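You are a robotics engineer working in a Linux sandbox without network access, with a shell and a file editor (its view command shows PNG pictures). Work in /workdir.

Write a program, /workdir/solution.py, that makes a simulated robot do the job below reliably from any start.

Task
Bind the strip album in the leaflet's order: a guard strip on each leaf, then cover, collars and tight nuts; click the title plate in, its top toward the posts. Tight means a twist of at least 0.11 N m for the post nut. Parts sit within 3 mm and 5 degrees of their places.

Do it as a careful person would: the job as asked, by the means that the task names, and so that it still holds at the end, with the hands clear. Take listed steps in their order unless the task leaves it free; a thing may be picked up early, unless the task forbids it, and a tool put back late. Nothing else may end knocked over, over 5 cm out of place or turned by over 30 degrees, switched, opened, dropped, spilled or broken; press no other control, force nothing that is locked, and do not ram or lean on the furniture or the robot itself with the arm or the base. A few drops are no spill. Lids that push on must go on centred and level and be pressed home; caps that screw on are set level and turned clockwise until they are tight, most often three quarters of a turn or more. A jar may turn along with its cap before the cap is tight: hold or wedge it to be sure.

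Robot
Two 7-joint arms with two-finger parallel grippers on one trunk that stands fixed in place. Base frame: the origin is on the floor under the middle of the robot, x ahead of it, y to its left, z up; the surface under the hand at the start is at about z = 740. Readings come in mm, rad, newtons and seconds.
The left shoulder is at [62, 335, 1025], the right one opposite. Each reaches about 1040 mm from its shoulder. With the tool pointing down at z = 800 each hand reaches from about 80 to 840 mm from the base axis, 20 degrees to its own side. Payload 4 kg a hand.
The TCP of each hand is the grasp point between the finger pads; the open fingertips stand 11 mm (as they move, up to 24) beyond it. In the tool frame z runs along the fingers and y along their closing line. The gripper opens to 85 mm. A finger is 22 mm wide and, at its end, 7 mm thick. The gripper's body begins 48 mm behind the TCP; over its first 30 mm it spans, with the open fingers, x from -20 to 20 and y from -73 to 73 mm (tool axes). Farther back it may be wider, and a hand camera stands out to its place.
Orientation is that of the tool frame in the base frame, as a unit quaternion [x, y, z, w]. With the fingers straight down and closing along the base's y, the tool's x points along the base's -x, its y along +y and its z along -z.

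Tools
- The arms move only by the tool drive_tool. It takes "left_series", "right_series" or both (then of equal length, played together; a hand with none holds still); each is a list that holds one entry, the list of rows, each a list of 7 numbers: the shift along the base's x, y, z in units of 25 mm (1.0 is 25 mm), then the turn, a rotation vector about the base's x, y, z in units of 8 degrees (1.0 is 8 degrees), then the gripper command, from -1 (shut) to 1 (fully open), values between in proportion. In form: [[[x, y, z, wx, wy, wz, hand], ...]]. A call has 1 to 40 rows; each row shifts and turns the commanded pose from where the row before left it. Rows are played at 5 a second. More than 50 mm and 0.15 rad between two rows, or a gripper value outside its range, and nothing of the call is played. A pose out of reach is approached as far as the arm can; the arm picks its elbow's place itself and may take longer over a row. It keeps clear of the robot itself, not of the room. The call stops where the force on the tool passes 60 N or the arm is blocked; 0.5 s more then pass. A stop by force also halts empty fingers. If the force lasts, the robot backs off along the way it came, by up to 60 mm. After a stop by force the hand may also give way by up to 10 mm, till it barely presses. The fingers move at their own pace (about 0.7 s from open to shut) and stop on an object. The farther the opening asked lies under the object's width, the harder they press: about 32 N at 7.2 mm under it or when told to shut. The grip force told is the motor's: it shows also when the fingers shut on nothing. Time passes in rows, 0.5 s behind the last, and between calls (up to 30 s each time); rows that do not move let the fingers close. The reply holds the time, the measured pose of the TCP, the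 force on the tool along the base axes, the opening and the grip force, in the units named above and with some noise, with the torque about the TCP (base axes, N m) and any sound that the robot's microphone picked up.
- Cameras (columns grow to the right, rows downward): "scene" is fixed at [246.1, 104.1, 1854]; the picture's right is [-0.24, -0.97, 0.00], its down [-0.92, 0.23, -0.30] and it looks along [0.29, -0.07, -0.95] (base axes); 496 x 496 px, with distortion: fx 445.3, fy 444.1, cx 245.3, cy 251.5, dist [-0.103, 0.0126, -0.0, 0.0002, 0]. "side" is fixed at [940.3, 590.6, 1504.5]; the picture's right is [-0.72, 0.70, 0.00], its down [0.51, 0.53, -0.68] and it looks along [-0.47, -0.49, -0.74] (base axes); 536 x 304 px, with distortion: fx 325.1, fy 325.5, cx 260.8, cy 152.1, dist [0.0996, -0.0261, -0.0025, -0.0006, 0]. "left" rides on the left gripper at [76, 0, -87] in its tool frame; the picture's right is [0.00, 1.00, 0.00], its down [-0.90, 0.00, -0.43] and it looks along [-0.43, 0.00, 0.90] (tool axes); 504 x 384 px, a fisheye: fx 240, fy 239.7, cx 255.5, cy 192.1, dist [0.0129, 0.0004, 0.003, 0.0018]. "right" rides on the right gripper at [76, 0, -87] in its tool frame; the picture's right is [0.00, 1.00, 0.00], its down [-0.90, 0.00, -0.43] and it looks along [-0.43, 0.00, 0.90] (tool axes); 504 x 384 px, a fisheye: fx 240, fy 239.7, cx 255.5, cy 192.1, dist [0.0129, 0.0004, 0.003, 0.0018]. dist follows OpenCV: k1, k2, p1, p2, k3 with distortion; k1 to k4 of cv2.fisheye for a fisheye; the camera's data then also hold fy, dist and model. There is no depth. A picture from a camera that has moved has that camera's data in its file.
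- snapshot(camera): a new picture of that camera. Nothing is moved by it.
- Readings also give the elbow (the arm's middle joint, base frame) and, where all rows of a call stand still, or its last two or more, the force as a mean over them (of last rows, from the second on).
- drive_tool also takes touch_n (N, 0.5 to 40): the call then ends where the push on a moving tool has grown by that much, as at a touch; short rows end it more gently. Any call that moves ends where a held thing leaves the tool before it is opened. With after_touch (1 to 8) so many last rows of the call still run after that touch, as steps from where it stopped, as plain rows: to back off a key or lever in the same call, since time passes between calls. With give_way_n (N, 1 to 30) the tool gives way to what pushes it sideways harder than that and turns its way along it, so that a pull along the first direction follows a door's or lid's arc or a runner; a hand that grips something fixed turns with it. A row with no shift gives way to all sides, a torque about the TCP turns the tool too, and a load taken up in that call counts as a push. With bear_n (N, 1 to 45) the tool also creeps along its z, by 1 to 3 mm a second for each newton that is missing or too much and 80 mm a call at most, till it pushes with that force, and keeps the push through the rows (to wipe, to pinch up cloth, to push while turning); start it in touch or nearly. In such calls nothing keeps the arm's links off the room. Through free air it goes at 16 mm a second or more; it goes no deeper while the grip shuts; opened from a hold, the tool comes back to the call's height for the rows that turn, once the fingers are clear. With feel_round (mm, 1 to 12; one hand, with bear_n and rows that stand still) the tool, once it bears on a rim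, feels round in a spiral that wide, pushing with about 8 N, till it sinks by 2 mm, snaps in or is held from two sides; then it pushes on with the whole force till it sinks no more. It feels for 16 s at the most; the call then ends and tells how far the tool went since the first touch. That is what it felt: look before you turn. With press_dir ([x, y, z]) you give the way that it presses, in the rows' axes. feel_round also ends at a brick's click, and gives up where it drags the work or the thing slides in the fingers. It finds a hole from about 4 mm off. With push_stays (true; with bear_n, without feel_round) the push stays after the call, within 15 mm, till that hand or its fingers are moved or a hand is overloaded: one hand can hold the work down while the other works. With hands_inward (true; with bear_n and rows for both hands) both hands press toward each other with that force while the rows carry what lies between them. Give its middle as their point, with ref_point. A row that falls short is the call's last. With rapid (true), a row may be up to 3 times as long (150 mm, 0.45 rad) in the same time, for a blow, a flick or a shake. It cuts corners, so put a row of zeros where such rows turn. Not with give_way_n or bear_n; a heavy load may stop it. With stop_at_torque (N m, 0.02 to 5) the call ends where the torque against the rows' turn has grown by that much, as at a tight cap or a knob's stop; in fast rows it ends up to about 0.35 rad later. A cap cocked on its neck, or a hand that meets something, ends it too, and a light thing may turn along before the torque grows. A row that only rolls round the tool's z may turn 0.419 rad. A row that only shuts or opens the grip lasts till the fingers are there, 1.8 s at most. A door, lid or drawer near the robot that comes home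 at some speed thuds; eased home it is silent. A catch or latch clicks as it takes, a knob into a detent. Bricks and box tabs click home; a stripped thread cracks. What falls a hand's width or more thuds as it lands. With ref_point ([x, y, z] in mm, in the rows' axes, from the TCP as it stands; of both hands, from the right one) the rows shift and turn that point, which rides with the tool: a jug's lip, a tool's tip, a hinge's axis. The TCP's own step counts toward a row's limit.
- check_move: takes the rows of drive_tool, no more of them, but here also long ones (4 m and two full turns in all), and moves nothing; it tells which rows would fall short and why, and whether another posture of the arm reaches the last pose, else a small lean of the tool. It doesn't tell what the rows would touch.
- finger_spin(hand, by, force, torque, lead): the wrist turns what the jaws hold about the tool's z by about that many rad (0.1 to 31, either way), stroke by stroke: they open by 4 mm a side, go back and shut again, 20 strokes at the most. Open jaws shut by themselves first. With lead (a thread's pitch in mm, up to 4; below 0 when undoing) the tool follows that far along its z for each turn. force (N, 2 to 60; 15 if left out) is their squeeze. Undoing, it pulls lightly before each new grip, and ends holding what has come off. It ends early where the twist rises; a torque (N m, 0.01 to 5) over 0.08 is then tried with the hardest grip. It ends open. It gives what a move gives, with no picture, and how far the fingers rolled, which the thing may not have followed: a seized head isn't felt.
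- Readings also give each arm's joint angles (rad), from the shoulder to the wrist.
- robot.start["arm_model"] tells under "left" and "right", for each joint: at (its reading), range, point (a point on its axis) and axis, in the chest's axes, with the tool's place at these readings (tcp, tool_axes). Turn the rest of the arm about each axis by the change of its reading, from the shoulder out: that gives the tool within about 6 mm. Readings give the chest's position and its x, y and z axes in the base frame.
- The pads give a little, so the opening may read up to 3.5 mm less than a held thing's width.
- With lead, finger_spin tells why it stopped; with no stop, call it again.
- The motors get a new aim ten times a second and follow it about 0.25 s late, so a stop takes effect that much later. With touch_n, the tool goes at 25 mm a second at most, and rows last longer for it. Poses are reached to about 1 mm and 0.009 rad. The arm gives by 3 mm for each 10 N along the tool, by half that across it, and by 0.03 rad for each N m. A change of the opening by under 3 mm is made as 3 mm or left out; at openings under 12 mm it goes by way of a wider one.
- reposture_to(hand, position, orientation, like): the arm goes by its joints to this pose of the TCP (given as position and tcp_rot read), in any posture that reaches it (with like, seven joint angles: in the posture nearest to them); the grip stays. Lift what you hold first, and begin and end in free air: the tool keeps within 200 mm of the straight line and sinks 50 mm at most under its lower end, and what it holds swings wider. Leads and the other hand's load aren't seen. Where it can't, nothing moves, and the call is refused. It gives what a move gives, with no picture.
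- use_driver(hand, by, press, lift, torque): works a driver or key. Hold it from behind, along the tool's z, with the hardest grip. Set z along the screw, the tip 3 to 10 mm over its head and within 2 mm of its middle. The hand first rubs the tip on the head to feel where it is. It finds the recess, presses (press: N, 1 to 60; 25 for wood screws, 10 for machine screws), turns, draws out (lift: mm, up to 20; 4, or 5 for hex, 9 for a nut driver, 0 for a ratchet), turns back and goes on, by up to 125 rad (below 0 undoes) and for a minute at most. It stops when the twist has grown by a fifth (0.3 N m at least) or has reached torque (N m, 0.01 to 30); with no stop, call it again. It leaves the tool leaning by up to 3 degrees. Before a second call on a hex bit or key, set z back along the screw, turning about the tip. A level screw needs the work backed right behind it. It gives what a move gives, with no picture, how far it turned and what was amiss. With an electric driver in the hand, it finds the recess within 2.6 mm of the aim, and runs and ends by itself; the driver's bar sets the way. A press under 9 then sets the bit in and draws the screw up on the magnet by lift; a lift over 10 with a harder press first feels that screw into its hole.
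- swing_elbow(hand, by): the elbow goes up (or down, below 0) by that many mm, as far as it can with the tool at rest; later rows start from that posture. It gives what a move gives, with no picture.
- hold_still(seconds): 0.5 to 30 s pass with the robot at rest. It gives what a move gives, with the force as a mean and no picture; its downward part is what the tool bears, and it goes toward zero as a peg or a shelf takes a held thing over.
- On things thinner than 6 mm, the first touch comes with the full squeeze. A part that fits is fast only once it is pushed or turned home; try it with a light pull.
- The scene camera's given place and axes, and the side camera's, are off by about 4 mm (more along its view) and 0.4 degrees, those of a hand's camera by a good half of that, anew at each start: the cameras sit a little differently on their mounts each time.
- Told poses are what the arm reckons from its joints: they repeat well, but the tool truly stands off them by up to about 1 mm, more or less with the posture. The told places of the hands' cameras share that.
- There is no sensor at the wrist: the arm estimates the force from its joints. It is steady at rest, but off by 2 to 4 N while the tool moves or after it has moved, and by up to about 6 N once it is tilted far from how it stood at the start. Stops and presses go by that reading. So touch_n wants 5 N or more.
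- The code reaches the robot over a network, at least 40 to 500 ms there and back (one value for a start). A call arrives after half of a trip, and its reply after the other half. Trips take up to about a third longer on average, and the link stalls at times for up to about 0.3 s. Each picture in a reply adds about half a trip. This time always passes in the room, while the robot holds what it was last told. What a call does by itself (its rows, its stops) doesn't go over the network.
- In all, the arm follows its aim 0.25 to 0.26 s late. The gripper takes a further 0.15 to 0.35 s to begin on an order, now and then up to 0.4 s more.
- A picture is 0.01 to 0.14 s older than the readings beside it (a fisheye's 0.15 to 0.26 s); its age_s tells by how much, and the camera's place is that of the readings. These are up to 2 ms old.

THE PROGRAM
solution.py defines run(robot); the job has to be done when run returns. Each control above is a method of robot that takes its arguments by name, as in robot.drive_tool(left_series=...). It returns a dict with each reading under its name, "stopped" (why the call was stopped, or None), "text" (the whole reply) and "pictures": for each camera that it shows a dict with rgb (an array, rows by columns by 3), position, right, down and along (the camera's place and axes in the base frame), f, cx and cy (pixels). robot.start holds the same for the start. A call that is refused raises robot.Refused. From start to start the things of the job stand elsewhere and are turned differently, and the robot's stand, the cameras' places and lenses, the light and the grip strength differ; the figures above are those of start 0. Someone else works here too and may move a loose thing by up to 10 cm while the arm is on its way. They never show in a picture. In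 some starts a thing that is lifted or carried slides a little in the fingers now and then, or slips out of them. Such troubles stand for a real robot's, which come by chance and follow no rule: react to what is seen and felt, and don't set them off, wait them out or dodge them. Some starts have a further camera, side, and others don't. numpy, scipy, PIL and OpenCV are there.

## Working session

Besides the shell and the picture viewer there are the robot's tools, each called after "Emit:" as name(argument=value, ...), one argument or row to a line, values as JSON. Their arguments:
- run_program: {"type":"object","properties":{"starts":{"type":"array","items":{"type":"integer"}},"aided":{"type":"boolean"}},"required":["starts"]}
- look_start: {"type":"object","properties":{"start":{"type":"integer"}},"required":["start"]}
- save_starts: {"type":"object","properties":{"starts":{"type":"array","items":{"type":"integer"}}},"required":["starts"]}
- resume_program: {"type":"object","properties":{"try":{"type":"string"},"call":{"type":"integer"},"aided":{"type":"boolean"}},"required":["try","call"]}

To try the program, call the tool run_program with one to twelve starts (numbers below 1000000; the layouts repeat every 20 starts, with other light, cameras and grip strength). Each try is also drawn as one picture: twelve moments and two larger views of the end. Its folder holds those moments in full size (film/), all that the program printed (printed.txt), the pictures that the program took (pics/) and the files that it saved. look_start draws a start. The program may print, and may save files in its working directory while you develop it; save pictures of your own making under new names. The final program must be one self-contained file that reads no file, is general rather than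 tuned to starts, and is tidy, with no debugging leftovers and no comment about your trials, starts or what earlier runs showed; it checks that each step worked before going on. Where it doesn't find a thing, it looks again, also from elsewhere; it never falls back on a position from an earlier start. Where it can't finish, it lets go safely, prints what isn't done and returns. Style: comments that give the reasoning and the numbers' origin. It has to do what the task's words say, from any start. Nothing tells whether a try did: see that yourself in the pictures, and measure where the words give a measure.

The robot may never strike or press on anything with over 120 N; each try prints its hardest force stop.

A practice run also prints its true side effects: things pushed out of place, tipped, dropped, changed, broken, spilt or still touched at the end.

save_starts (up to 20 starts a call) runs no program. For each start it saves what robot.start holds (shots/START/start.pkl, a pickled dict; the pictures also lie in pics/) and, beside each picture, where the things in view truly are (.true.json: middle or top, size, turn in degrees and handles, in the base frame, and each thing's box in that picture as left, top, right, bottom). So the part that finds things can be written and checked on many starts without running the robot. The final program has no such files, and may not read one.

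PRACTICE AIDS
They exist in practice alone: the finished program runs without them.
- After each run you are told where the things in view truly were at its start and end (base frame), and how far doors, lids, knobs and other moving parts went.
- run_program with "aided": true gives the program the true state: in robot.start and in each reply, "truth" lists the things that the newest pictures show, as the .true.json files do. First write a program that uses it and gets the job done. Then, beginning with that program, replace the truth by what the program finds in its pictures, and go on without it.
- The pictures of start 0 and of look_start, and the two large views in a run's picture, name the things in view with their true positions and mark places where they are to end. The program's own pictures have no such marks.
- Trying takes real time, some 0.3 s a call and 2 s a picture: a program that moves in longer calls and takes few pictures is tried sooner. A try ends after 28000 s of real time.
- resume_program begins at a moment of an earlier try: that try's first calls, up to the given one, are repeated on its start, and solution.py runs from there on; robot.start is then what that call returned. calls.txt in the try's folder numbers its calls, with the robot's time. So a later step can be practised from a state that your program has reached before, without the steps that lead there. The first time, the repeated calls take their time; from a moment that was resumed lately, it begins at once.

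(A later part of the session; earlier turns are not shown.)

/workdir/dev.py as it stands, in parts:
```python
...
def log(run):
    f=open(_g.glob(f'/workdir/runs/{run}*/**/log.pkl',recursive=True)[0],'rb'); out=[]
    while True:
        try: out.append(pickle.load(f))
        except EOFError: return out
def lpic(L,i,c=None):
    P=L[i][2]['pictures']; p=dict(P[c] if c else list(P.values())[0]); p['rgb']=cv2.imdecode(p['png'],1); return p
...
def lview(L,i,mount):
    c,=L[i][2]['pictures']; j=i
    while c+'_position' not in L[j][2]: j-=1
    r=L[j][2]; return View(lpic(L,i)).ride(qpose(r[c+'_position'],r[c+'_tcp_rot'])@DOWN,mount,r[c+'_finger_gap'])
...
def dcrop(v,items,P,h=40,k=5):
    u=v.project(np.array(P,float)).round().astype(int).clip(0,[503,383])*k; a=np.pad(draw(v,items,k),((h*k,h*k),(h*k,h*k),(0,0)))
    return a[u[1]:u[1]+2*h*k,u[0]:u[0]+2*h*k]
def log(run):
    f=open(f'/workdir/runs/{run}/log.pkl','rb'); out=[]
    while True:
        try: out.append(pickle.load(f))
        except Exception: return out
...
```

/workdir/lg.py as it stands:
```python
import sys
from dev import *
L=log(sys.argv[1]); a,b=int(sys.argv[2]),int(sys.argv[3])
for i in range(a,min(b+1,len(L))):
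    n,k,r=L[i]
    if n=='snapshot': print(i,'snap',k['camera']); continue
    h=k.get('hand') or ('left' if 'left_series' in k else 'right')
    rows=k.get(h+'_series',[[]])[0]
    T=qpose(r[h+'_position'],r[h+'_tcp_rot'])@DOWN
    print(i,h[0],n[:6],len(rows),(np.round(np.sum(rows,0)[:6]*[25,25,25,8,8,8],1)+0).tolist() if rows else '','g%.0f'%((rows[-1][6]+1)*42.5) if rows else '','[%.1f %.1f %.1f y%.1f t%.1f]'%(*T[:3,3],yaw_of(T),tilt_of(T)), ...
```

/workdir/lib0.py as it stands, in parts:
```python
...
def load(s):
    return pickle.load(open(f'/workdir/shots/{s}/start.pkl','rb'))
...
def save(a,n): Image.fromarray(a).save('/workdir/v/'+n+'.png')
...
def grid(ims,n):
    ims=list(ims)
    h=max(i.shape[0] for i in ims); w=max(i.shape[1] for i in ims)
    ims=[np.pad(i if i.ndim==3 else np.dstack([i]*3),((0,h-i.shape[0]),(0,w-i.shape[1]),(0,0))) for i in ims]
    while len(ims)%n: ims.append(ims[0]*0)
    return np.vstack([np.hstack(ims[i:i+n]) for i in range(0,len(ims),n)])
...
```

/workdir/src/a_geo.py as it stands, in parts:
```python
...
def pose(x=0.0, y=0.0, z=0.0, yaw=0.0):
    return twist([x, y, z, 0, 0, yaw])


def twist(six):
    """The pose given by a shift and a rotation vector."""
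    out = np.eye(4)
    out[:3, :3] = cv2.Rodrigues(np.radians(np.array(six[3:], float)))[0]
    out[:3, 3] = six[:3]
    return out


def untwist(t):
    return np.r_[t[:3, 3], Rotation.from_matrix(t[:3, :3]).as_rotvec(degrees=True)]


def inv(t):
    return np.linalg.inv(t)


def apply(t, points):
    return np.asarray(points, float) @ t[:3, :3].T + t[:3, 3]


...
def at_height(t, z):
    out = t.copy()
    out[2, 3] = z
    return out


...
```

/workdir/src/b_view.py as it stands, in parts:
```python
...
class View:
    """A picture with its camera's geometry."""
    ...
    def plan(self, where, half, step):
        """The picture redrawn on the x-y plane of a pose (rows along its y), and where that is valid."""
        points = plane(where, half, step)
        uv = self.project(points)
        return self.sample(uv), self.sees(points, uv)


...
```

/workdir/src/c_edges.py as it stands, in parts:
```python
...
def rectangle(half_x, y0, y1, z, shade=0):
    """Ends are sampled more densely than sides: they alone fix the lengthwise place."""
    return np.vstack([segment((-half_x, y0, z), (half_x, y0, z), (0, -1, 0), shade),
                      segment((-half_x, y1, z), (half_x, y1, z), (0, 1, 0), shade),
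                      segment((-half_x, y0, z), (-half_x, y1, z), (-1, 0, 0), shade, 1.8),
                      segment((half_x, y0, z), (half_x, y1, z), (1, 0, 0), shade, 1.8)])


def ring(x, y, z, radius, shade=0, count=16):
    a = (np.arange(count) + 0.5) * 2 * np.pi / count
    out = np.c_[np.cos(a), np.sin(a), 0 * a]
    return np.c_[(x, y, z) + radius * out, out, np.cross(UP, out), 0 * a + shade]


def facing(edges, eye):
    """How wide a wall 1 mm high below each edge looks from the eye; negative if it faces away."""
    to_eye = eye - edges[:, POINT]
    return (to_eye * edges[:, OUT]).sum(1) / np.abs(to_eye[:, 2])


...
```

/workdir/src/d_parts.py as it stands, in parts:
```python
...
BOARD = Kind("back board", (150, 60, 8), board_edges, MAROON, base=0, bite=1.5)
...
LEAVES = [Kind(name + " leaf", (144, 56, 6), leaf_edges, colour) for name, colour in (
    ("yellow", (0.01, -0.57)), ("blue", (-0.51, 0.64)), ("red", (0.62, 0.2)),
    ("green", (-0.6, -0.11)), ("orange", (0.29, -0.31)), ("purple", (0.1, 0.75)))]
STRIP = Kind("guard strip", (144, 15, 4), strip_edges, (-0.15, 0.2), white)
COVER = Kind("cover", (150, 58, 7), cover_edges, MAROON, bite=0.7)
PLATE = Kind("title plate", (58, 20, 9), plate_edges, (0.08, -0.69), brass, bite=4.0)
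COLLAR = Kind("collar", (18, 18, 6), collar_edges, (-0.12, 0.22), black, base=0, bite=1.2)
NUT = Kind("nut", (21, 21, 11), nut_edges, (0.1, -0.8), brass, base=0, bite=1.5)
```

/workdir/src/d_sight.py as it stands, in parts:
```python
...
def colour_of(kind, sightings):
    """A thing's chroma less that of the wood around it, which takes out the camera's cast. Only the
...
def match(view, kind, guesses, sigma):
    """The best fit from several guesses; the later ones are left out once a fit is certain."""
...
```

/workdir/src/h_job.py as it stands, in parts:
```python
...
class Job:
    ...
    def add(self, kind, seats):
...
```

View /workdir/v/s.png

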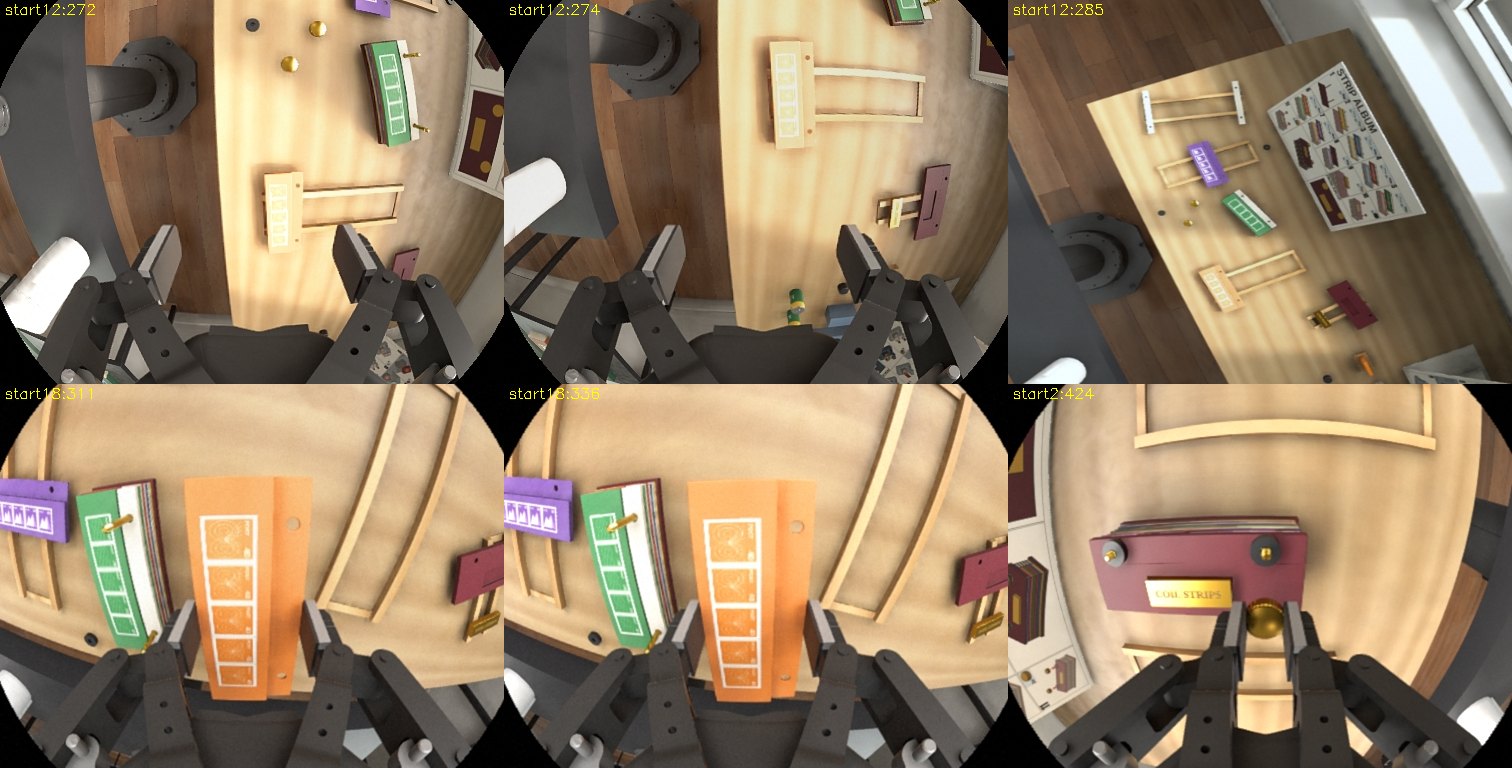

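```bash
cd /workdir && python lg.py 015_start0 5 55 | grep "torque grew" | cut -c1-200; python lg.py 014_start18 77 80 | cut -c1-220; echo; grep -h "TROUBLE" runs/014_start{3,4,6}/dev.txt | head -6 | cut -c1-100; for x in "3 sticks" "4 green.leaf.caught" "4 collar.caught" "6 collar.caught"; do set -- $x; echo "-- $x"; grep -B12 -m1 "$2" runs/014_start$1/dev.txt | grep -v "plan\|measure" | cut -c1-130; done
```

```text
8 r drive_ 14 [-0.1, 0.2, 0.0, 0.0, 0.0, -275.9] g20 [530.2 -29.4 901.0 y74.6 t0.4] [0.0, -0.5, 1.5] -0.03 gap 19.7 0.1 stopped in row 14 (right hand): the torque grew by the amount asked; the command
10 r drive_ 14 [0.0, 0.0, -0.5, 0.0, 0.0, -276.0] g20 [530.1 -28.7 900.5 y75.0 t0.2] [0.3, 0.5, -0.2] -0.04 gap 19.7 0.1 stopped in row 14 (right hand): the torque grew by the amount asked; the comman
12 r drive_ 37 [0.0, 0.0, 0.0, 0.4, 0.1, -276.0] g20 [530.0 -29.1 900.4 y-10.3 t0.4] [-1.1, 1.4, -0.5] 0.03 gap 19.7 0.1 stopped in row 2 (right hand): the torque grew by the amount asked; the command
16 r drive_ 14 [0.1, 0.0, -0.1, 0.0, 0.1, -276.0] g20 [530.2 -29.5 900.2 y74.9 t0.4] [-1.1, -0.2, 1.4] -0.12 gap 19.7 0.1 stopped in row 14 (right hand): the torque grew by the amount asked; the comma
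24 r drive_ 14 [-0.1, -0.4, -0.1, 0.0, 0.0, -276.0] g20 [529.9 -29.1 900.1 y-20.2 t0.3] [0.5, 0.1, 2.1] 0.08 gap 19.7 0.0 stopped in row 3 (right hand): the torque grew by the amount asked; the comman
28 r drive_ 14 [0.0, 0.0, 0.0, -0.1, -0.1, -276.0] g20 [529.7 -29.3 900.3 y74.9 t0.4] [0.4, -1.0, -1.3] -0.12 gap 19.7 0.1 stopped in row 14 (right hand): the torque grew by the amount asked; the comm
32 r drive_ 37 [0.0, 0.0, 0.0, -0.1, 0.1, -276.0] g20 [529.7 -29.3 899.3 y-29.7 t0.2] [-0.5, 0.0, 1.4] 0.0 gap 19.7 0.0 stopped in row 4 (right hand): the torque grew by the amount asked; the commande
34 r drive_ 14 [0.0, 0.0, 0.1, 0.0, 0.0, -275.9] g20 [529.4 -30.0 899.1 y-39.4 t0.3] [0.5, 2.8, 0.8] -0.04 gap 19.7 0.1 stopped in row 4 (right hand): the torque grew by the amount asked; the commande
36 r drive_ 14 [0.1, 0.3, 0.4, 0.1, 0.0, -276.0] g20 [529.2 -30.5 900.3 y-12.0 t0.1] [-1.4, 1.0, 0.0] -0.02 gap 19.7 0.1 stopped in row 3 (right hand): the torque grew by the amount asked; the command
41 r drive_ 14 [0.1, 0.0, -0.4, 0.1, 0.0, -275.9] g20 [529.8 -29.1 901.3 y75.0 t0.1] [-1.1, 1.4, 0.4] -0.19 gap 19.7 0.0 stopped in row 14 (right hand): the torque grew by the amount asked; the comman
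77 r drive_ 2 [0.0, 0.0, 0.0, 0.0, 0.0, 0.0] g48 [531.5 -212.5 769.5 y-132.6 t0.4] [1.6, 1.7, 2.6] -0.04 gap 56.0 26.3    
78 r drive_ 13 [63.7, -51.2, 29.5, 1.5, -9.8, 36.8] g48 [594.2 -264.3 796.6 y-96.7 t10.0] [2.6, 1.7, -0.5] 0.08 gap 55.2 23.7    
79 r drive_ 13 [0.4, -0.2, -34.9, -0.1, -0.1, 0.1] g48 [594.6 -264.3 774.8 y-96.4 t10.1] [-0.4, 1.4, 1.7] -0.02 gap 55.2 23.6 stopped in row 10 (right hand): the force on the tool changed by as much as was asked; the com
80 r drive_ 2 [0.0, 0.0, 0.0, 0.0, 0.0, 0.0] g69 [594.6 -264.2 774.8 y-96.4 t10.1] [-0.4, 1.3, 0.8] -0.04 gap 69.7 0.0    

422 768s TROUBLE the collar sticks on the posts
174 370s TROUBLE the green leaf caught on a post
391 784s TROUBLE the collar caught on a post
539 1245s TROUBLE the nut has left its post
556 1272s TROUBLE the right arm fell short
557 1274s TROUBLE the right arm stopped in row 2 (right hand): the force on the tool passed its limi
-- 3 sticks
409 740s   track [-0.9 0.5 -0.3 0.0 0.0 -0.3] posts [-0.3 -0.3 -0.0 0.0 0.0 -0.2] 0.57 81
411 741s   load [0.1 0.1 0.0 -0.0 0.0 0.0] 0.92 18.1
414 744s   load [0.1 -0.0 -0.0 -0.0 0.0 0.0] 0.82 18.1
414 744s   entered 60.4
415 749s   wriggle [0.6 0.0 3.5 0.2 -0.1 -0.1]
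416 750s   feel right [0.5 -0.1 6.8 0.2 0.0 -0.1] False
417 754s   wriggle [-0.5 -0.5 11.1 -0.0 0.3 -0.1]
418 756s   feel right [-0.4 -0.5 6.2 -0.0 0.3 -0.1] False
419 760s   wriggle [-0.6 -0.9 11.1 -0.0 0.3 -0.1]
420 762s   feel right [-0.5 -0.9 6.2 -0.0 0.2 -0.1] False
421 766s   wriggle [0.8 0.3 5.0 -0.0 0.1 -0.1]
422 768s   feel right [0.8 0.5 4.4 0.1 0.0 -0.1] False
422 768s TROUBLE the collar sticks on the posts
-- 4 green.leaf.caught
164 356s   agree [567.1 214.9 750.0 y-86.7 t0.0] 0.1
166 360s   feel left [-0.5 -0.2 0.3 -0.0 -0.3 0.0] False
167 361s   grip left green leaf 55.9 [0.4 0.0 -16.8 0.0 0.0 180.0]
169 365s   load [0.3 0.0 0.8 -0.1 -0.5 -0.0] 0.91 55.9
169 365s   track [-1.0 0.6 0.0 0.0 0.0 0.5] posts [0.3 0.6 0.1 0.0 0.0 0.2] 0.61 96
171 367s   load [-0.1 -0.1 -0.2 -0.2 0.0 -0.1] 0.96 55.9
174 370s   load [0.0 -0.0 0.1 -0.2 -0.1 0.0] 0.97 55.9
174 370s   entered 66.5
174 370s TROUBLE the green leaf caught on a post
-- 4 collar.caught
381 771s   agree [373.3 47.6 740.0 y-0.0 t0.0] 0.7
383 774s   feel left [0.4 0.3 -0.3 -0.1 -0.0 0.1] False
384 776s   grip left collar 17.5 [-0.4 0.0 -25.3 0.0 0.0 0.0]
386 779s   load [-0.1 0.2 0.0 -0.0 -0.0 0.0] 0.83 17.5
386 779s   track [0.6 0.9 0.3 0.0 0.0 1.0] posts [-0.2 -0.0 0.0 0.0 0.0 0.2] 0.87 85
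388 781s   load [0.1 -0.1 0.0 0.0 -0.0 -0.0] 0.83 17.5
391 784s   load [-0.2 0.1 0.0 -0.0 -0.0 -0.0] 0.89 17.5
391 784s   entered 63.7
391 784s TROUBLE the collar caught on a post
-- 6 collar.caught
390 746s   agree [434.8 202.2 740.0 y-0.0 t0.0] 0.8
392 749s   feel left [0.4 -0.1 -0.4 0.1 -0.1 -0.1] False
393 751s   grip left collar 17.2 [-0.4 0.0 -25.2 0.0 0.0 0.0]
395 754s   load [0.3 0.2 -0.0 -0.0 -0.0 0.0] 0.89 17.2
395 754s   track [1.2 -0.3 0.1 0.0 0.0 0.4] posts [-0.1 -0.5 -0.0 0.0 0.0 0.1] 0.47 32
397 756s   load [-0.1 0.0 0.0 0.0 -0.0 -0.0] 0.97 17.2
400 759s   load [0.1 0.0 0.0 0.0 -0.0 0.0] 0.94 17.2
400 759s   entered 64.8
400 759s TROUBLE the collar caught on a post
```

```bash
cd /workdir && cat > t23.py <<'E'
from dev import *
for s in (2,3,5,6,15,4,8,10):
    L=log(f'014_start{s}')
    idx=[i for i,(n,k,r) in enumerate(L) if any('nut' in t['name'] for t in r.get('truth') or [])]
    sp=[i for i,(n,k,r) in enumerate(L) if n=='finger_spin']
    print(s,len(idx),'spin',sp,'last',idx[-3:], max(len(r.get('truth') or []) for n,k,r in L))
print([t for t in L[idx[-1]][2]['truth'] if 'nut' in t['name']] if idx else None)
E
python t23.py
```

```text
2 0 spin [470, 511, 518] last [] 16
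3 0 spin [497, 551] last [] 16
5 0 spin [446, 486, 492] last [] 16
6 0 spin [473, 519] last [] 16
15 0 spin [613, 675] last [] 16
4 0 spin [485, 525, 532] last [] 16
8 0 spin [483] last [] 16
10 0 spin [445, 452] last [] 16
None
```

```bash
cd /workdir && cat > t23.py <<'E'
from dev import *
L=log('014_start6'); last=None
for i,(n,k,r) in enumerate(L):
    names=''.join(t['name'].split()[-1][:2]+' ' for t in r.get('truth') or [])
    if names!=last: print(i,n,k.get('camera',''),names)
    last=names
E
python t23.py | awk 'NR<8 || NR%6==0' | head -30
```

```text
0 start  bo le st le st le st le st le st le st co co co 
```

```bash
cd /workdir && python lg.py 014_start3 412 425 | cut -c1-160; echo; python lg.py 014_start4 170 176 | cut -c1-160;  python lg.py 014_start4 389 391 | cut -c1-160; python lg.py 014_start6 398 400 | cut -c1-160; grep -h wriggle runs/014*/dev.txt | awk '{print $6}' | sort -n | awk '{a[NR]=$1} END {print NR, a[1],a[int(NR*.1)],a[int(NR*.25)],a[int(NR/2)],a[int(NR*.75)],a[int(NR*.85)],a[NR]}'; for s in 2 3 5 6 15; do python - <<E
from dev import *
print($s,list(pickle.load(open('runs/014_start$s/log.pkl','rb'))[2]['pictures']))
E
done
```

```text
412 r drive_ 2 [0.2, 0.1, -2.5, 0.0, 0.0, -0.1] g10 [492.0 39.5 833.0 y179.9 t0.4] [-0.2, -0.1, -0.4] -0.17 gap 18.1 23.8    
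413 r drive_ 5 [0.2, 0.2, -7.9, 0.1, 0.0, 0.0] g10 [492.2 39.7 825.5 y179.9 t0.4] [0.2, -0.5, -0.7] 0.11 gap 18.1 23.6    
414 snap right
415 r drive_ 21 [0.0, 0.0, -5.0, 0.0, 0.0, 0.0] g10 [491.8 40.0 823.7 y179.9 t0.3] [0.2, -0.4, 3.0] 0.12 gap 18.1 24.0    
416 r drive_ 3 [0.0, 0.0, -3.3, 0.0, 0.0, 0.0] g10 [491.9 40.1 823.7 y179.9 t0.2] [-1.5, -2.3, 9.4] 0.13 gap 18.1 23.2    
417 r drive_ 21 [0.0, 0.0, -5.0, 0.0, 0.0, 0.0] g10 [492.9 40.5 823.0 y179.9 t0.3] [-1.1, -2.6, 13.1] 0.14 gap 18.1 23.6    
418 r drive_ 3 [0.0, 0.0, 5.0, 0.0, 0.0, 0.0] g10 [492.8 40.5 823.1 y179.9 t0.3] [1.0, -0.6, 5.6] 0.15 gap 18.1 24.3    
419 r drive_ 21 [0.0, 0.0, -5.0, 0.0, 0.0, 0.0] g10 [493.0 40.9 823.0 y179.9 t0.3] [-0.7, -2.3, 11.9] 0.16 gap 18.1 23.9    
420 r drive_ 3 [0.0, 0.0, 5.0, 0.0, 0.0, 0.0] g10 [492.9 40.9 823.1 y179.9 t0.2] [1.1, -0.5, 4.1] 0.15 gap 18.1 23.7    
421 r drive_ 21 [0.0, 0.0, -5.0, 0.0, 0.0, 0.0] g10 [491.6 39.7 816.9 y179.9 t0.1] [0.1, 0.8, -0.6] -0.11 gap 18.1 23.8    
422 r drive_ 3 [0.0, 0.0, 5.0, 0.0, 0.0, 0.0] g10 [491.6 39.5 821.3 y179.9 t0.1] [-1.0, 0.3, -1.3] -0.1 gap 18.1 24.1    
423 r drive_ 8 [51.3, 0.2, -16.7, 0.0, 0.0, -0.1] g10 [542.5 40.0 804.3 y179.9 t0.1] [0.1, -1.6, -0.5] 0.02 gap 18.1 23.8    
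424 r drive_ 2 [1.2, 0.2, -4.1, 0.1, 0.0, 0.0] g10 [543.9 39.9 800.5 y179.9 t0.1] [-0.3, -1.5, -0.1] -0.09 gap 18.1 24.3    
425 r drive_ 13 [-0.1, 0.1, -35.1, 0.0, 0.0, 0.0] g10 [543.7 40.5 765.6 y179.9 t0.1] [0.1, 0.0, 0.0] 0.04 gap 18.1 24.1    

170 l drive_ 7 [83.6, -20.6, -7.9, 0.4, -0.2, 0.7] g48 [535.6 26.7 825.9 y76.2 t0.6] [1.7, 1.5, -1.7] 0.1 gap 55.9 29.3    
171 snap left
172 l drive_ 2 [-0.1, -0.3, -2.1, -0.1, -0.1, 0.1] g48 [535.8 25.9 823.8 y76.2 t0.6] [1.8, 1.3, -1.7] 0.09 gap 55.9 28.3    
173 l drive_ 5 [-0.2, 0.1, -7.9, 0.0, 0.0, 0.1] g48 [535.9 25.5 822.3 y76.2 t0.8] [0.6, 2.1, 8.1] 0.11 gap 55.9 28.7    
174 snap left
175 l drive_ 13 [31.8, 188.5, -15.1, 0.1, -0.2, 17.0] g48 [567.1 214.4 801.1 y93.5 t0.6] [0.7, 0.6, -0.1] 0.09 gap 55.9 28.7    
176 l drive_ 13 [0.0, 0.1, -35.0, 0.0, -0.1, 0.0] g48 [567.3 214.1 767.3 y93.5 t0.6] [-0.3, 0.7, 2.0] 0.14 gap 55.9 29.1    
389 l drive_ 2 [0.0, -0.1, -2.5, 0.0, 0.0, 0.0] g10 [565.3 70.4 832.7 y166.1 t0.0] [0.2, 0.9, -1.1] -0.03 gap 17.5 25.5    
390 l drive_ 5 [0.1, 0.0, -7.8, 0.0, 0.0, 0.0] g10 [565.0 69.5 829.0 y166.1 t0.1] [-1.2, 0.4, 0.7] 0.02 gap 17.5 25.9    
391 snap left
398 l drive_ 2 [0.1, -0.1, -2.2, 0.0, 0.1, 0.0] g10 [594.6 80.9 833.0 y167.1 t0.2] [-0.6, 0.0, 1.7] 0.2 gap 17.2 21.7    
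399 l drive_ 5 [0.1, -0.2, -7.9, 0.0, 0.1, 0.0] g10 [594.7 80.3 829.7 y167.0 t0.4] [-3.4, 1.7, 9.4] 0.2 gap 17.2 21.6    
400 snap left
212 -0.3 0.7 0.9 1.3 1.8 3.0 11.1
2 ['scene', 'right', 'left', 'side']
3 ['scene', 'right', 'left', 'side']
5 ['scene', 'right', 'left', 'side']
6 ['scene', 'right', 'left', 'side']
15 ['scene', 'right', 'left', 'side']
```

```bash
cd /workdir && cat > st.py <<'E'
import glob,re,sys,numpy as np
from collections import defaultdict
np.set_printoptions(suppress=True,linewidth=200,precision=2)
D=defaultdict(list)
for f in sorted(glob.glob(f'runs/{sys.argv[1]}_start*/dev.txt')):
    kind=''
    for l in open(f):
        w=l.split()
        if w[2]=='==': kind=w[-2]
        nums=lambda s:[float(x) for x in re.findall(r'-?\d+\.?\d*',s)]
        if w[2]=='load':
            v=nums(l.split('load')[1]); D['load '+kind].append(v[:7])
            if max(map(abs,v[:3]))>1.5 or max(map(abs,v[3:6]))>2.2 or v[6]<0.68: print(f[9:-8],kind,l.strip())
        if w[2]=='rise': v=nums(l.split('rise')[1]); D['rise '+kind].append(v[:3]+v[6:7])
        if w[2]=='track': v=nums(l.split('track')[1]); D['track '+kind].append([v[i] for i in (6,7,11,12)]) if len(v)>12 else D['track '+kind].append([v[i] for i in (0,1,5,6)])
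        if w[2]=='entered': D['entered '+kind].append(nums(w[3]))
        if w[2]=='feel' and kind=='plate' and 'True' in l: D['feel plate'].append(nums(l.split('feel')[1])[2:3])
for k,v in sorted(D.items()):
    v=np.array(v); print(k,len(v),'mean',v.mean(0),'sd',v.std(0),'min',v.min(0)[-1]) if k!='feel plate' else print(k,np.sort(v.ravel()))
E
python st.py 014
```

```text
start1 plate 327 681s   load [1.7 -0.3 -0.2 0.0 2.1 0.3] 0.82 20.0
start15 plate 343 676s   load [-1.8 0.1 -0.1 -0.0 -1.4 -0.4] 0.75 19.9
start15 plate 487 909s   load [-0.5 -0.2 0.0 0.0 0.0 -0.4] 0.67 19.9
start15 nut 582 1085s   load [0.9 -0.1 -0.0 -0.0 -0.0 -0.0] 0.61 20.7
start18 leaf 164 368s   load [-0.5 0.1 -0.1 -2.4 -0.0 -0.1] 0.96 56.0
start18 leaf 399 820s   load [-0.9 0.0 0.5 -2.3 0.4 0.0] 0.97 56.0
start2 nut 486 1035s   load [-0.0 0.2 -0.0 0.0 0.0 -0.0] 0.57 20.9
start3 nut 511 982s   load [1.7 0.4 0.0 0.0 0.0 0.0] 0.82 20.4
start4 nut 501 1060s   load [1.8 0.1 0.0 -0.0 -0.0 0.0] 0.69 20.4
start7 plate 336 593s   load [1.9 0.2 -0.3 -0.0 2.3 -0.4] 0.86 20.2
start8 plate 364 776s   load [-1.7 0.0 -0.3 -0.0 -2.3 -0.1] 0.97 20.1
entered collar 19 mean [60.56] sd [1.32] min 59.7
entered cover 10 mean [59.78] sd [0.84] min 58.4
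entered leaf 69 mean [60.24] sd [0.86] min 59.0
entered strip 68 mean [60.33] sd [0.43] min 59.4
feel plate [ 4.7  4.8  5.   5.5  5.6  5.7  5.8 10.1 10.1 10.2 10.2 10.6 10.7 11.1 11.2 11.4 12.9 13.6 13.7 14.  14.  14.  14.2 14.2 14.3 14.4 29.5 29.5 29.5 29.5 29.6 29.8 29.9 30.2]
load collar 58 mean [-0.05  0.06  0.    0.    0.    0.    0.88] sd [0.27 0.11 0.   0.   0.   0.   0.07] min 0.72
load cover 30 mean [ 0.01  0.02 -0.16  0.07 -0.01 -0.02  0.9 ] sd [0.57 0.14 0.59 0.4  0.18 0.11 0.04] min 0.82
load leaf 217 mean [-0.03  0.06 -0.01 -0.42  0.01 -0.02  0.93] sd [0.29 0.16 0.3  0.56 0.21 0.12 0.04] min 0.79
load nut 32 mean [0.09 0.07 0.   0.   0.   0.   0.87] sd [0.62 0.18 0.   0.   0.   0.   0.12] min 0.57
load plate 20 mean [ 0.18  0.   -0.16  0.    0.41 -0.06  0.89] sd [0.95 0.18 0.12 0.03 1.16 0.33 0.09] min 0.67
load strip 204 mean [-0.01  0.02  0.05 -0.03 -0.05 -0.05  0.94] sd [0.26 0.11 0.39 0.09 0.25 0.15 0.04] min 0.83
rise collar 16 mean [0.08 0.   0.16 0.83] sd [0.27 0.   0.57 0.07] min 0.69
rise nut 31 mean [0.05 0.02 2.1  0.83] sd [0.26 0.06 2.06 0.1 ] min 0.5
rise plate 8 mean [-0.06 -0.05  0.88  0.92] sd [0.14 0.17 0.47 0.05] min 0.84
track  1 mean [0.   0.   0.   0.82] sd [0. 0. 0. 0.] min 0.82
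track collar 36 mean [ 0.09 -0.17  0.13  0.82] sd [0.4  0.51 0.24 0.11] min 0.47
track cover 20 mean [-0.09  0.1   0.05  0.87] sd [0.29 0.45 0.17 0.05] min 0.81
track leaf 144 mean [-0.05 -0.08 -0.01  0.86] sd [0.34 0.33 0.22 0.1 ] min 0.52
track nut 56 mean [ 0.04 -0.13 -0.09  0.93] sd [0.26 0.42 0.27 0.09] min 0.49
track plate 26 mean [ 0.   -0.03  0.02  0.82] sd [0.42 0.28 0.26 0.11] min 0.53
track strip 136 mean [-0.07 -0.14  0.02  0.89] sd [0.34 0.31 0.24 0.08] min 0.69
```

```bash
cd /workdir && cat >> dev.py <<'E'
import re
def mounts(run):
    return {l.split()[3]:np.array(eval(l.split(None,4)[4])) for l in open(f'/workdir/runs/{run}/dev.txt') if l.split()[2]=='mount'}
def lines(run): 
    out=[];kind=''
    for l in open(f'/workdir/runs/{run}/dev.txt'):
        w=l.split()
        if w[2]=='==': kind=' '.join(w[3:-1])
        out.append((int(w[0]),kind,w[2],l))
    return out
def nums(s): return [float(x) for x in re.findall(r'-?\d+\.?\d*',s)]
def rview(L,i,M):
    c,=L[i][2]['pictures']; return lview(L,i,M[c]) if c in M else View(lpic(L,i))
KINDS={k.name:k for k in (*LEAVES,STRIP,COVER,BOARD,PLATE,COLLAR,NUT)}
E
cat > t24.py <<'E'
from dev import *
S=[]
for s in (1,2,3,4,5,6,7,8,10,15):
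    run=f'014_start{s}'; L=log(run); M=mounts(run)
    for n,kind,tag,l in lines(run):
        if tag=='grip': held=twist(nums(l.split('[')[1]))
        if tag=='load' and kind in('title plate','nut','collar'): 
            v=rview(L,n,M); S.append((s,n,kind,v,v.hand@held,l))
pickle.dump([(s,n,k,v.__dict__,T,l) for s,n,k,v,T,l in S],open('LOAD.pkl','wb'))
ims=[]
for s,n,k,v,T,l in S:
    if (s,n) in ((1,325),(1,327),(15,343),(7,336),(8,364),(15,487),(3,511),(4,501),(2,486),(15,582)):
        K=KINDS[k]; ims.append(dcrop(v,[(K.edges,T)],apply(T,[-12 if K is PLATE else 0,0,6]),36,4))
save(grid(ims,5),'s')
E
python t24.py; grep -n "def save\|def grid" -A4 lib0.py
```

```text
13:def save(a,n): Image.fromarray(a).save('/workdir/v/'+n+'.png')
14-import glob,os
15-def pic(run,n):
16-    f=glob.glob(f'/workdir/runs/{run}*/pics/{n:03d}_*.png')[0]
17-    d=json.load(open(f[:-4]+'.json')); d={k:(np.array(v) if isinstance(v,list) else v) for k,v in d.items()}
--
19:def grid(ims,n):
20-    ims=list(ims)
21-    h=max(i.shape[0] for i in ims); w=max(i.shape[1] for i in ims)
22-    ims=[np.pad(i if i.ndim==3 else np.dstack([i]*3),((0,h-i.shape[0]),(0,w-i.shape[1]),(0,0))) for i in ims]
23-    while len(ims)%n: ims.append(ims[0]*0)
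```

View /workdir/v/s.png

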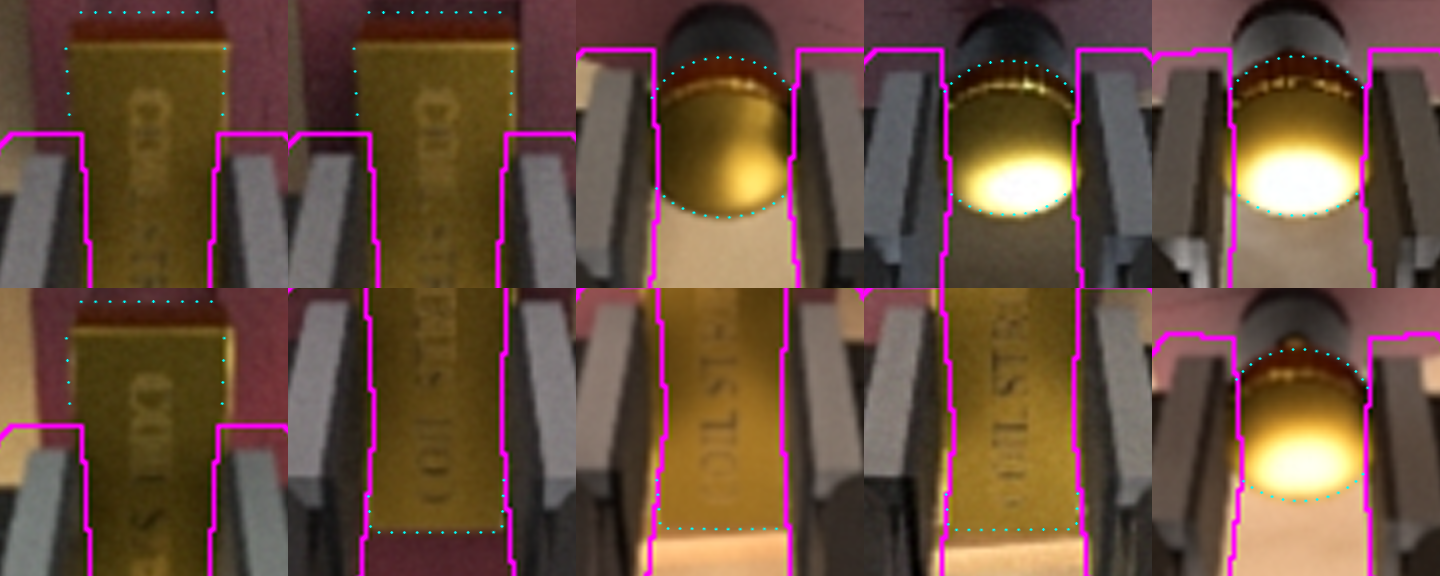

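```bash
cd /workdir && cat > t25.py <<'E'
from dev import *
S=[]
for s,n,k,d,T,l in pickle.load(open('LOAD.pkl','rb')):
    v=View.__new__(View); v.__dict__=d; S.append((s,n,KINDS[k],v,T))
def far(K):
    def m(eye):
        e=K.edges(eye); return e[facing(e,eye)<0.15]
    return m
for K in (PLATE,NUT,COLLAR):
  for name,model in (('top',{PLATE:lambda e:rectangle(28.8,-9.7,9.7,9),NUT:lambda e:ring(0,0,8,10.5,-1,40),COLLAR:COLLAR.edges}[K]),('far',far(K))):
    K2=copy.copy(K); K2.edges=model
    for shift in (0,3,-3,6):
        out=[]
        for s,n,k,v,T in S:
            if k is K:
                f=match(v,K2,[T@pose(shift)],[1.5,0.3,0,0,0,0]); out.append([*untwist(inv(T@pose(shift))@f.pose)[:2],f.support,f.count])
        o=np.array(out); print(K.name,name,shift,len(o),o.mean(0).round(2),o.std(0).round(2),'maxdev',abs(o[:,0]).max().round(2),'sup',np.sort(o[:,2])[:4].round(2),'pass',((abs(o[:,0])<1.6)&(o[:,2]>0.52)).mean().round(2))
E
python t25.py
```

```text
title plate top 0 20 [-0.19 -0.01  0.9  34.75] [0.79 0.17 0.07 0.94] maxdev 1.74 sup [0.7  0.78 0.82 0.85] pass 0.9
title plate top 3 20 [-2.73 -0.    0.88 34.65] [1.29 0.13 0.13 0.96] maxdev 4.42 sup [0.42 0.78 0.79 0.81] pass 0.0
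title plate top -3 20 [ 2.58 -0.01  0.87 35.  ] [0.75 0.16 0.09 1.  ] maxdev 4.1 sup [0.7  0.75 0.78 0.79] pass 0.15
title plate top 6 20 [-0.38 -0.01  0.51 34.9 ] [1.53 0.13 0.13 1.26] maxdev 5.7 sup [0.28 0.33 0.38 0.39] pass 0.35
title plate far 0 20 [-0.16 -0.02  0.94 24.5 ] [0.61 0.16 0.06 1.12] maxdev 1.63 sup [0.77 0.85 0.88 0.88] pass 0.95
title plate far 3 20 [-2.5  -0.    0.89 24.45] [1.44 0.14 0.11 1.07] maxdev 4.0 sup [0.55 0.68 0.81 0.84] pass 0.05
title plate far -3 20 [ 2.64 -0.03  0.94 24.6 ] [0.59 0.17 0.05 1.2 ] maxdev 3.66 sup [0.81 0.86 0.88 0.88] pass 0.1
title plate far 6 20 [-0.94  0.02  0.58 24.55] [2.19 0.11 0.13 1.24] maxdev 5.27 sup [0.35 0.39 0.42 0.46] pass 0.35
nut top 0 32 [-0.4   0.03  0.86 24.69] [0.51 0.08 0.16 0.88] maxdev 1.49 sup [0.42 0.46 0.54 0.6 ] pass 0.94
nut top 3 32 [-3.2   0.03  0.85 24.78] [0.46 0.08 0.16 0.89] maxdev 4.35 sup [0.42 0.42 0.5  0.65] pass 0.0
nut top -3 32 [ 1.86  0.03  0.79 24.84] [1.01 0.08 0.18 0.97] maxdev 3.18 sup [0.42 0.46 0.5  0.54] pass 0.34
nut top 6 32 [-0.04  0.02  0.34 26.09] [2.75 0.05 0.26 0.91] maxdev 6.47 sup [0. 0. 0. 0.] pass 0.0
nut far 0 32 [-0.13  0.04  0.95 12.41] [0.5  0.07 0.11 0.49] maxdev 1.56 sup [0.5  0.69 0.83 0.83] pass 0.97
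nut far 3 32 [-2.7   0.03  0.89 12.38] [0.71 0.06 0.21 0.48] maxdev 3.62 sup [0.   0.33 0.67 0.69] pass 0.06
nut far -3 32 [ 2.57  0.03  0.94 12.31] [0.45 0.07 0.11 0.46] maxdev 3.47 sup [0.54 0.67 0.75 0.83] pass 0.03
nut far 6 32 [-0.14  0.    0.09 13.91] [0.86 0.01 0.22 0.38] maxdev 4.27 sup [0. 0. 0. 0.] pass 0.03
collar top 0 58 [-0.15  0.08  0.87 36.02] [0.37 0.09 0.07 1.36] maxdev 1.24 sup [0.72 0.73 0.74 0.74] pass 1.0
collar top 3 58 [-2.66  0.06  0.81 35.93] [1.15 0.08 0.19 1.32] maxdev 3.9 sup [0.21 0.25 0.28 0.33] pass 0.0
collar top -3 58 [ 2.65  0.07  0.85 36.  ] [0.81 0.08 0.13 1.36] maxdev 3.3 sup [0.16 0.32 0.73 0.74] pass 0.0
collar top 6 58 [-1.22  0.01  0.24 35.78] [1.03 0.04 0.11 1.25] maxdev 2.8 sup [0.   0.09 0.11 0.11] pass 0.0
collar far 0 58 [-0.19  0.05  0.88 18.02] [0.36 0.06 0.08 1.01] maxdev 1.15 sup [0.68 0.72 0.72 0.74] pass 1.0
collar far 3 58 [-2.53  0.04  0.77 18.  ] [1.09 0.06 0.3  1.03] maxdev 3.3 sup [0. 0. 0. 0.] pass 0.0
collar far -3 58 [ 2.28  0.04  0.82 18.03] [1.21 0.06 0.18 0.96] maxdev 4.13 sup [0.   0.28 0.32 0.47] pass 0.0
collar far 6 58 [ 0.04 -0.    0.06 17.91] [0.31 0.02 0.12 0.79] maxdev 1.56 sup [0. 0. 0. 0.] pass 0.0
```

```bash
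cd /workdir && cat > t26.py <<'E'
from dev import *
for s in (2,3,5,6,15):
    run=f'014_start{s}'; L=log(run)
    for n,kind,tag,l in lines(run):
        if tag=='probe' and l.split()[4]!='free':
            m=len(eval(l.rsplit('|',1)[1])); h='left' if 'left_series' in L[n][1] else 'right'
            z=np.array([L[i][2][h+'_position'][2] for i in range(n-m-1,n+1)])
            print(s,*l.split()[3:5],'%.1f |'%z[0],' '.join('%.1f'%x for x in (z[1::3]-z[0])))
E
python t26.py; grep -h " click" runs/014*/dev.txt | cut -c1-100 | sort -k4 | uniq -f2 -c
```

```text
2 0 cw 826.0 | -0.1 -0.4 -0.7 -1.0 -1.3
2 0 ccw 824.7 | -0.1 -0.2 -0.2 -0.3 -0.2 -0.2 -0.2 -0.2 -0.2
2 0 cw2 824.5 | 0.0 0.0 0.0 0.0 0.0 -0.1 -0.3 -0.4 -0.5 -0.8 -1.0 -1.2
2 1 ccw 826.1 | -0.1 -0.1 0.0 0.0 0.0 0.0 0.0 0.0 0.0
2 1 cw2 826.1 | 0.0 0.0 0.0 0.0 -0.1 -0.2 -0.3 -0.4 -0.4 -0.5 -0.8 -1.1
3 0 cw 825.7 | -0.1 -0.4 -0.6 -0.9 -1.3
3 0 ccw 824.2 | -0.1 -0.7 -1.1 -1.3 -1.7 -1.9 -1.9 -2.0 -2.1
3 0 cw2 822.2 | -0.1 -0.3 -0.5 -0.6 -0.7 -0.8 -0.7 -1.0 -1.2 -1.7 -1.8 -2.2
3 1 ccw 826.5 | -0.2 -0.7 -1.0 -1.2 -1.2 -1.3 -1.3 -1.4 -1.6
3 1 cw2 825.0 | -0.1 -0.2 -0.4 -0.6 -0.8 -0.9 -1.1 -1.3 -1.5 -1.6 -1.7 -2.1
5 0 cw 826.2 | -0.3 -0.7 -0.8 -1.3 -1.7
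5 0 ccw 824.4 | -0.2 -0.5 -0.6 -0.7 -0.7 -0.8 -0.9 -0.9 -1.0
5 0 cw2 823.4 | 0.0 -0.1 -0.2 -0.1 -0.1 -0.3 -0.4 -0.6 -0.8 -1.0 -1.2 -1.4
5 1 ccw 826.3 | -0.1 -1.1 -1.6 -1.9 -2.0 -2.7 -3.1 -3.5 -3.8
5 1 cw2 822.5 | 0.0 -0.1 -0.4 -0.7 -0.9 -1.1 -1.3 -1.4 -1.7 -1.8 -2.1 -2.2
6 0 cw 825.7 | 0.0 -0.1 -0.4 -0.6 -1.0
6 0 ccw 824.6 | -0.1 -0.5 -0.9 -1.2 -1.4 -1.5 -1.5 -1.5 -1.6
6 0 cw2 823.0 | 0.0 -0.1 -0.2 -0.4 -0.4 -0.6 -0.7 -0.8 -1.3 -1.5 -1.7 -2.0
6 1 ccw 826.0 | -0.1 -0.7 -1.0 -1.2 -1.2 -1.2 -1.2 -1.2 -1.3
6 1 cw2 824.7 | 0.0 -0.1 -0.2 -0.3 -0.5 -0.6 -0.8 -0.9 -1.0 -1.2 -1.6 -1.9
15 0 cw 825.8 | -0.1 -0.3 -0.6 -0.9 -1.4
15 0 ccw 824.3 | -0.1 -0.2 -0.5 -0.8 -1.0 -1.2 -1.2 -1.2 -1.2
15 0 cw2 823.1 | 0.0 -0.1 -0.2 -0.3 -0.7 -0.8 -0.8 -1.1 -1.1 -1.4 -1.6 -1.9
15 1 ccw 826.0 | -0.1 -0.6 -0.8 -0.8 -0.9 -1.2 -1.3 -1.4 -1.4
15 1 cw2 824.6 | 0.0 -0.1 -0.3 -0.5 -0.5 -0.6 -0.8 -0.9 -0.8 -1.0 -1.1 -1.4
      8 343 670s   click snap
```

```bash
cd /workdir && cat > t27.py <<'E'
from dev import *
import os
S=[]
for run in sorted(os.listdir('runs')):
    if run[:3] not in ('013','014'): continue
    L=log(run); M=mounts(run); seen=set()
    for n,kind,tag,l in lines(run):
        if tag=='measure' and 'leaf' in kind and kind in l and kind not in seen:
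            x,y,z,yaw,t,sup,c=nums(l.split('[')[1])
            if sup>0.8 and z<753: seen.add(kind); S.append((run,n,kind,rview(L,n,M).__dict__,pose(x,y,750,yaw)))
pickle.dump(S,open('COL.pkl','wb'))
E
python t27.py; cat > t28.py <<'E'
from dev import *
from collections import defaultdict
D=defaultdict(list); ims=[]
for run,n,kind,d,T in pickle.load(open('COL.pkl','rb')):
    v=View.__new__(View); v.__dict__=d; K=KINDS[kind]
    c=colour_of(K,[(v,T)]); rgb=np.median(v.plan(T@pose(0,20,2),(40,4),2)[0].reshape(-1,3),0)
    D[kind].append(c)
    if kind[0] in 'yo': print(run,kind,c.round(2),rgb.round(), np.median(v.plan(at_height(T,740),(150,150),6)[0].reshape(-1,3),0).round())
    if run.endswith('t12') and kind[0] in 'yr': ims.append(v.rgb.astype(np.uint8))
for k,c in D.items(): print(k,np.mean(c,0).round(2),np.std(c,0).round(2),KINDS[k].colour)
save(grid(ims,2),'s')
E
python t28.py
```

```text
013_start0 yellow leaf [-0.   -0.33] [255. 255. 144.] [253. 248. 183.]
013_start0 orange leaf [-0.   -0.33] [255. 255. 150.] [253. 252. 194.]
014_start1 yellow leaf [ 0.02 -0.61] [237. 202.  82.] [178. 148. 104.]
014_start1 orange leaf [ 0.32 -0.37] [237. 146.  76.] [172. 147. 110.]
014_start10 yellow leaf [ 0.03 -0.63] [235. 200.  83.] [174. 143. 103.]
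014_start10 orange leaf [ 0.32 -0.39] [240. 153.  85.] [168. 143. 106.]
014_start12 yellow leaf [-0.13 -0.17] [254. 247. 139.] [183. 147. 114.]
014_start15 yellow leaf [-0.12 -0.46] [255. 234. 102.] [221. 167. 111.]
014_start15 orange leaf [ 0.16 -0.28] [255. 172.  97.] [213. 164. 111.]
014_start18 yellow leaf [-0.03 -0.5 ] [247. 217.  97.] [196. 155. 108.]
014_start18 orange leaf [ 0.13 -0.2 ] [255. 188. 116.] [220. 182. 132.]
014_start2 yellow leaf [-0.03 -0.52] [251. 209.  87.] [190. 146. 102.]
014_start2 orange leaf [ 0.17 -0.26] [255. 175. 101.] [208. 165. 115.]
014_start3 yellow leaf [ 0.03 -0.66] [172. 148.  57.] [118.  85.  72.]
014_start3 orange leaf [ 0.35 -0.34] [233. 144.  83.] [161. 141. 110.]
014_start4 yellow leaf [ 0.01 -0.64] [219. 175.  65.] [156. 121.  84.]
014_start4 orange leaf [ 0.24 -0.28] [248. 158.  88.] [179. 144. 100.]
014_start5 yellow leaf [ 0.02 -0.62] [194. 163.  66.] [142. 119.  88.]
014_start5 orange leaf [ 0.34 -0.42] [186. 111.  56.] [126. 105.  70.]
014_start6 yellow leaf [ 0.02 -0.59] [213. 173.  67.] [173. 121.  90.]
014_start6 orange leaf [ 0.13 -0.19] [255. 193. 124.] [207. 170. 131.]
014_start7 yellow leaf [ 0.03 -0.72] [186. 153.  47.] [123.  98.  66.]
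014_start7 orange leaf [ 0.27 -0.34] [253. 159.  74.] [169. 143.  97.]
014_start8 yellow leaf [ 0.01 -0.63] [244. 206.  84.] [185. 146. 102.]
014_start8 orange leaf [ 0.31 -0.41] [216. 131.  68.] [150. 122.  77.]
yellow leaf [-0.01 -0.55] [0.05 0.15] [ 0.01 -0.57]
blue leaf [-0.5  0.6] [0.04 0.07] [-0.51  0.64]
red leaf [0.61 0.17] [0.08 0.02] [0.62 0.2 ]
green leaf [-0.66 -0.13] [0.03 0.02] [-0.6  -0.11]
orange leaf [ 0.23 -0.32] [0.11 0.07] [ 0.29 -0.31]
purple leaf [0.11 0.77] [0.01 0.03] [0.1  0.75]
```

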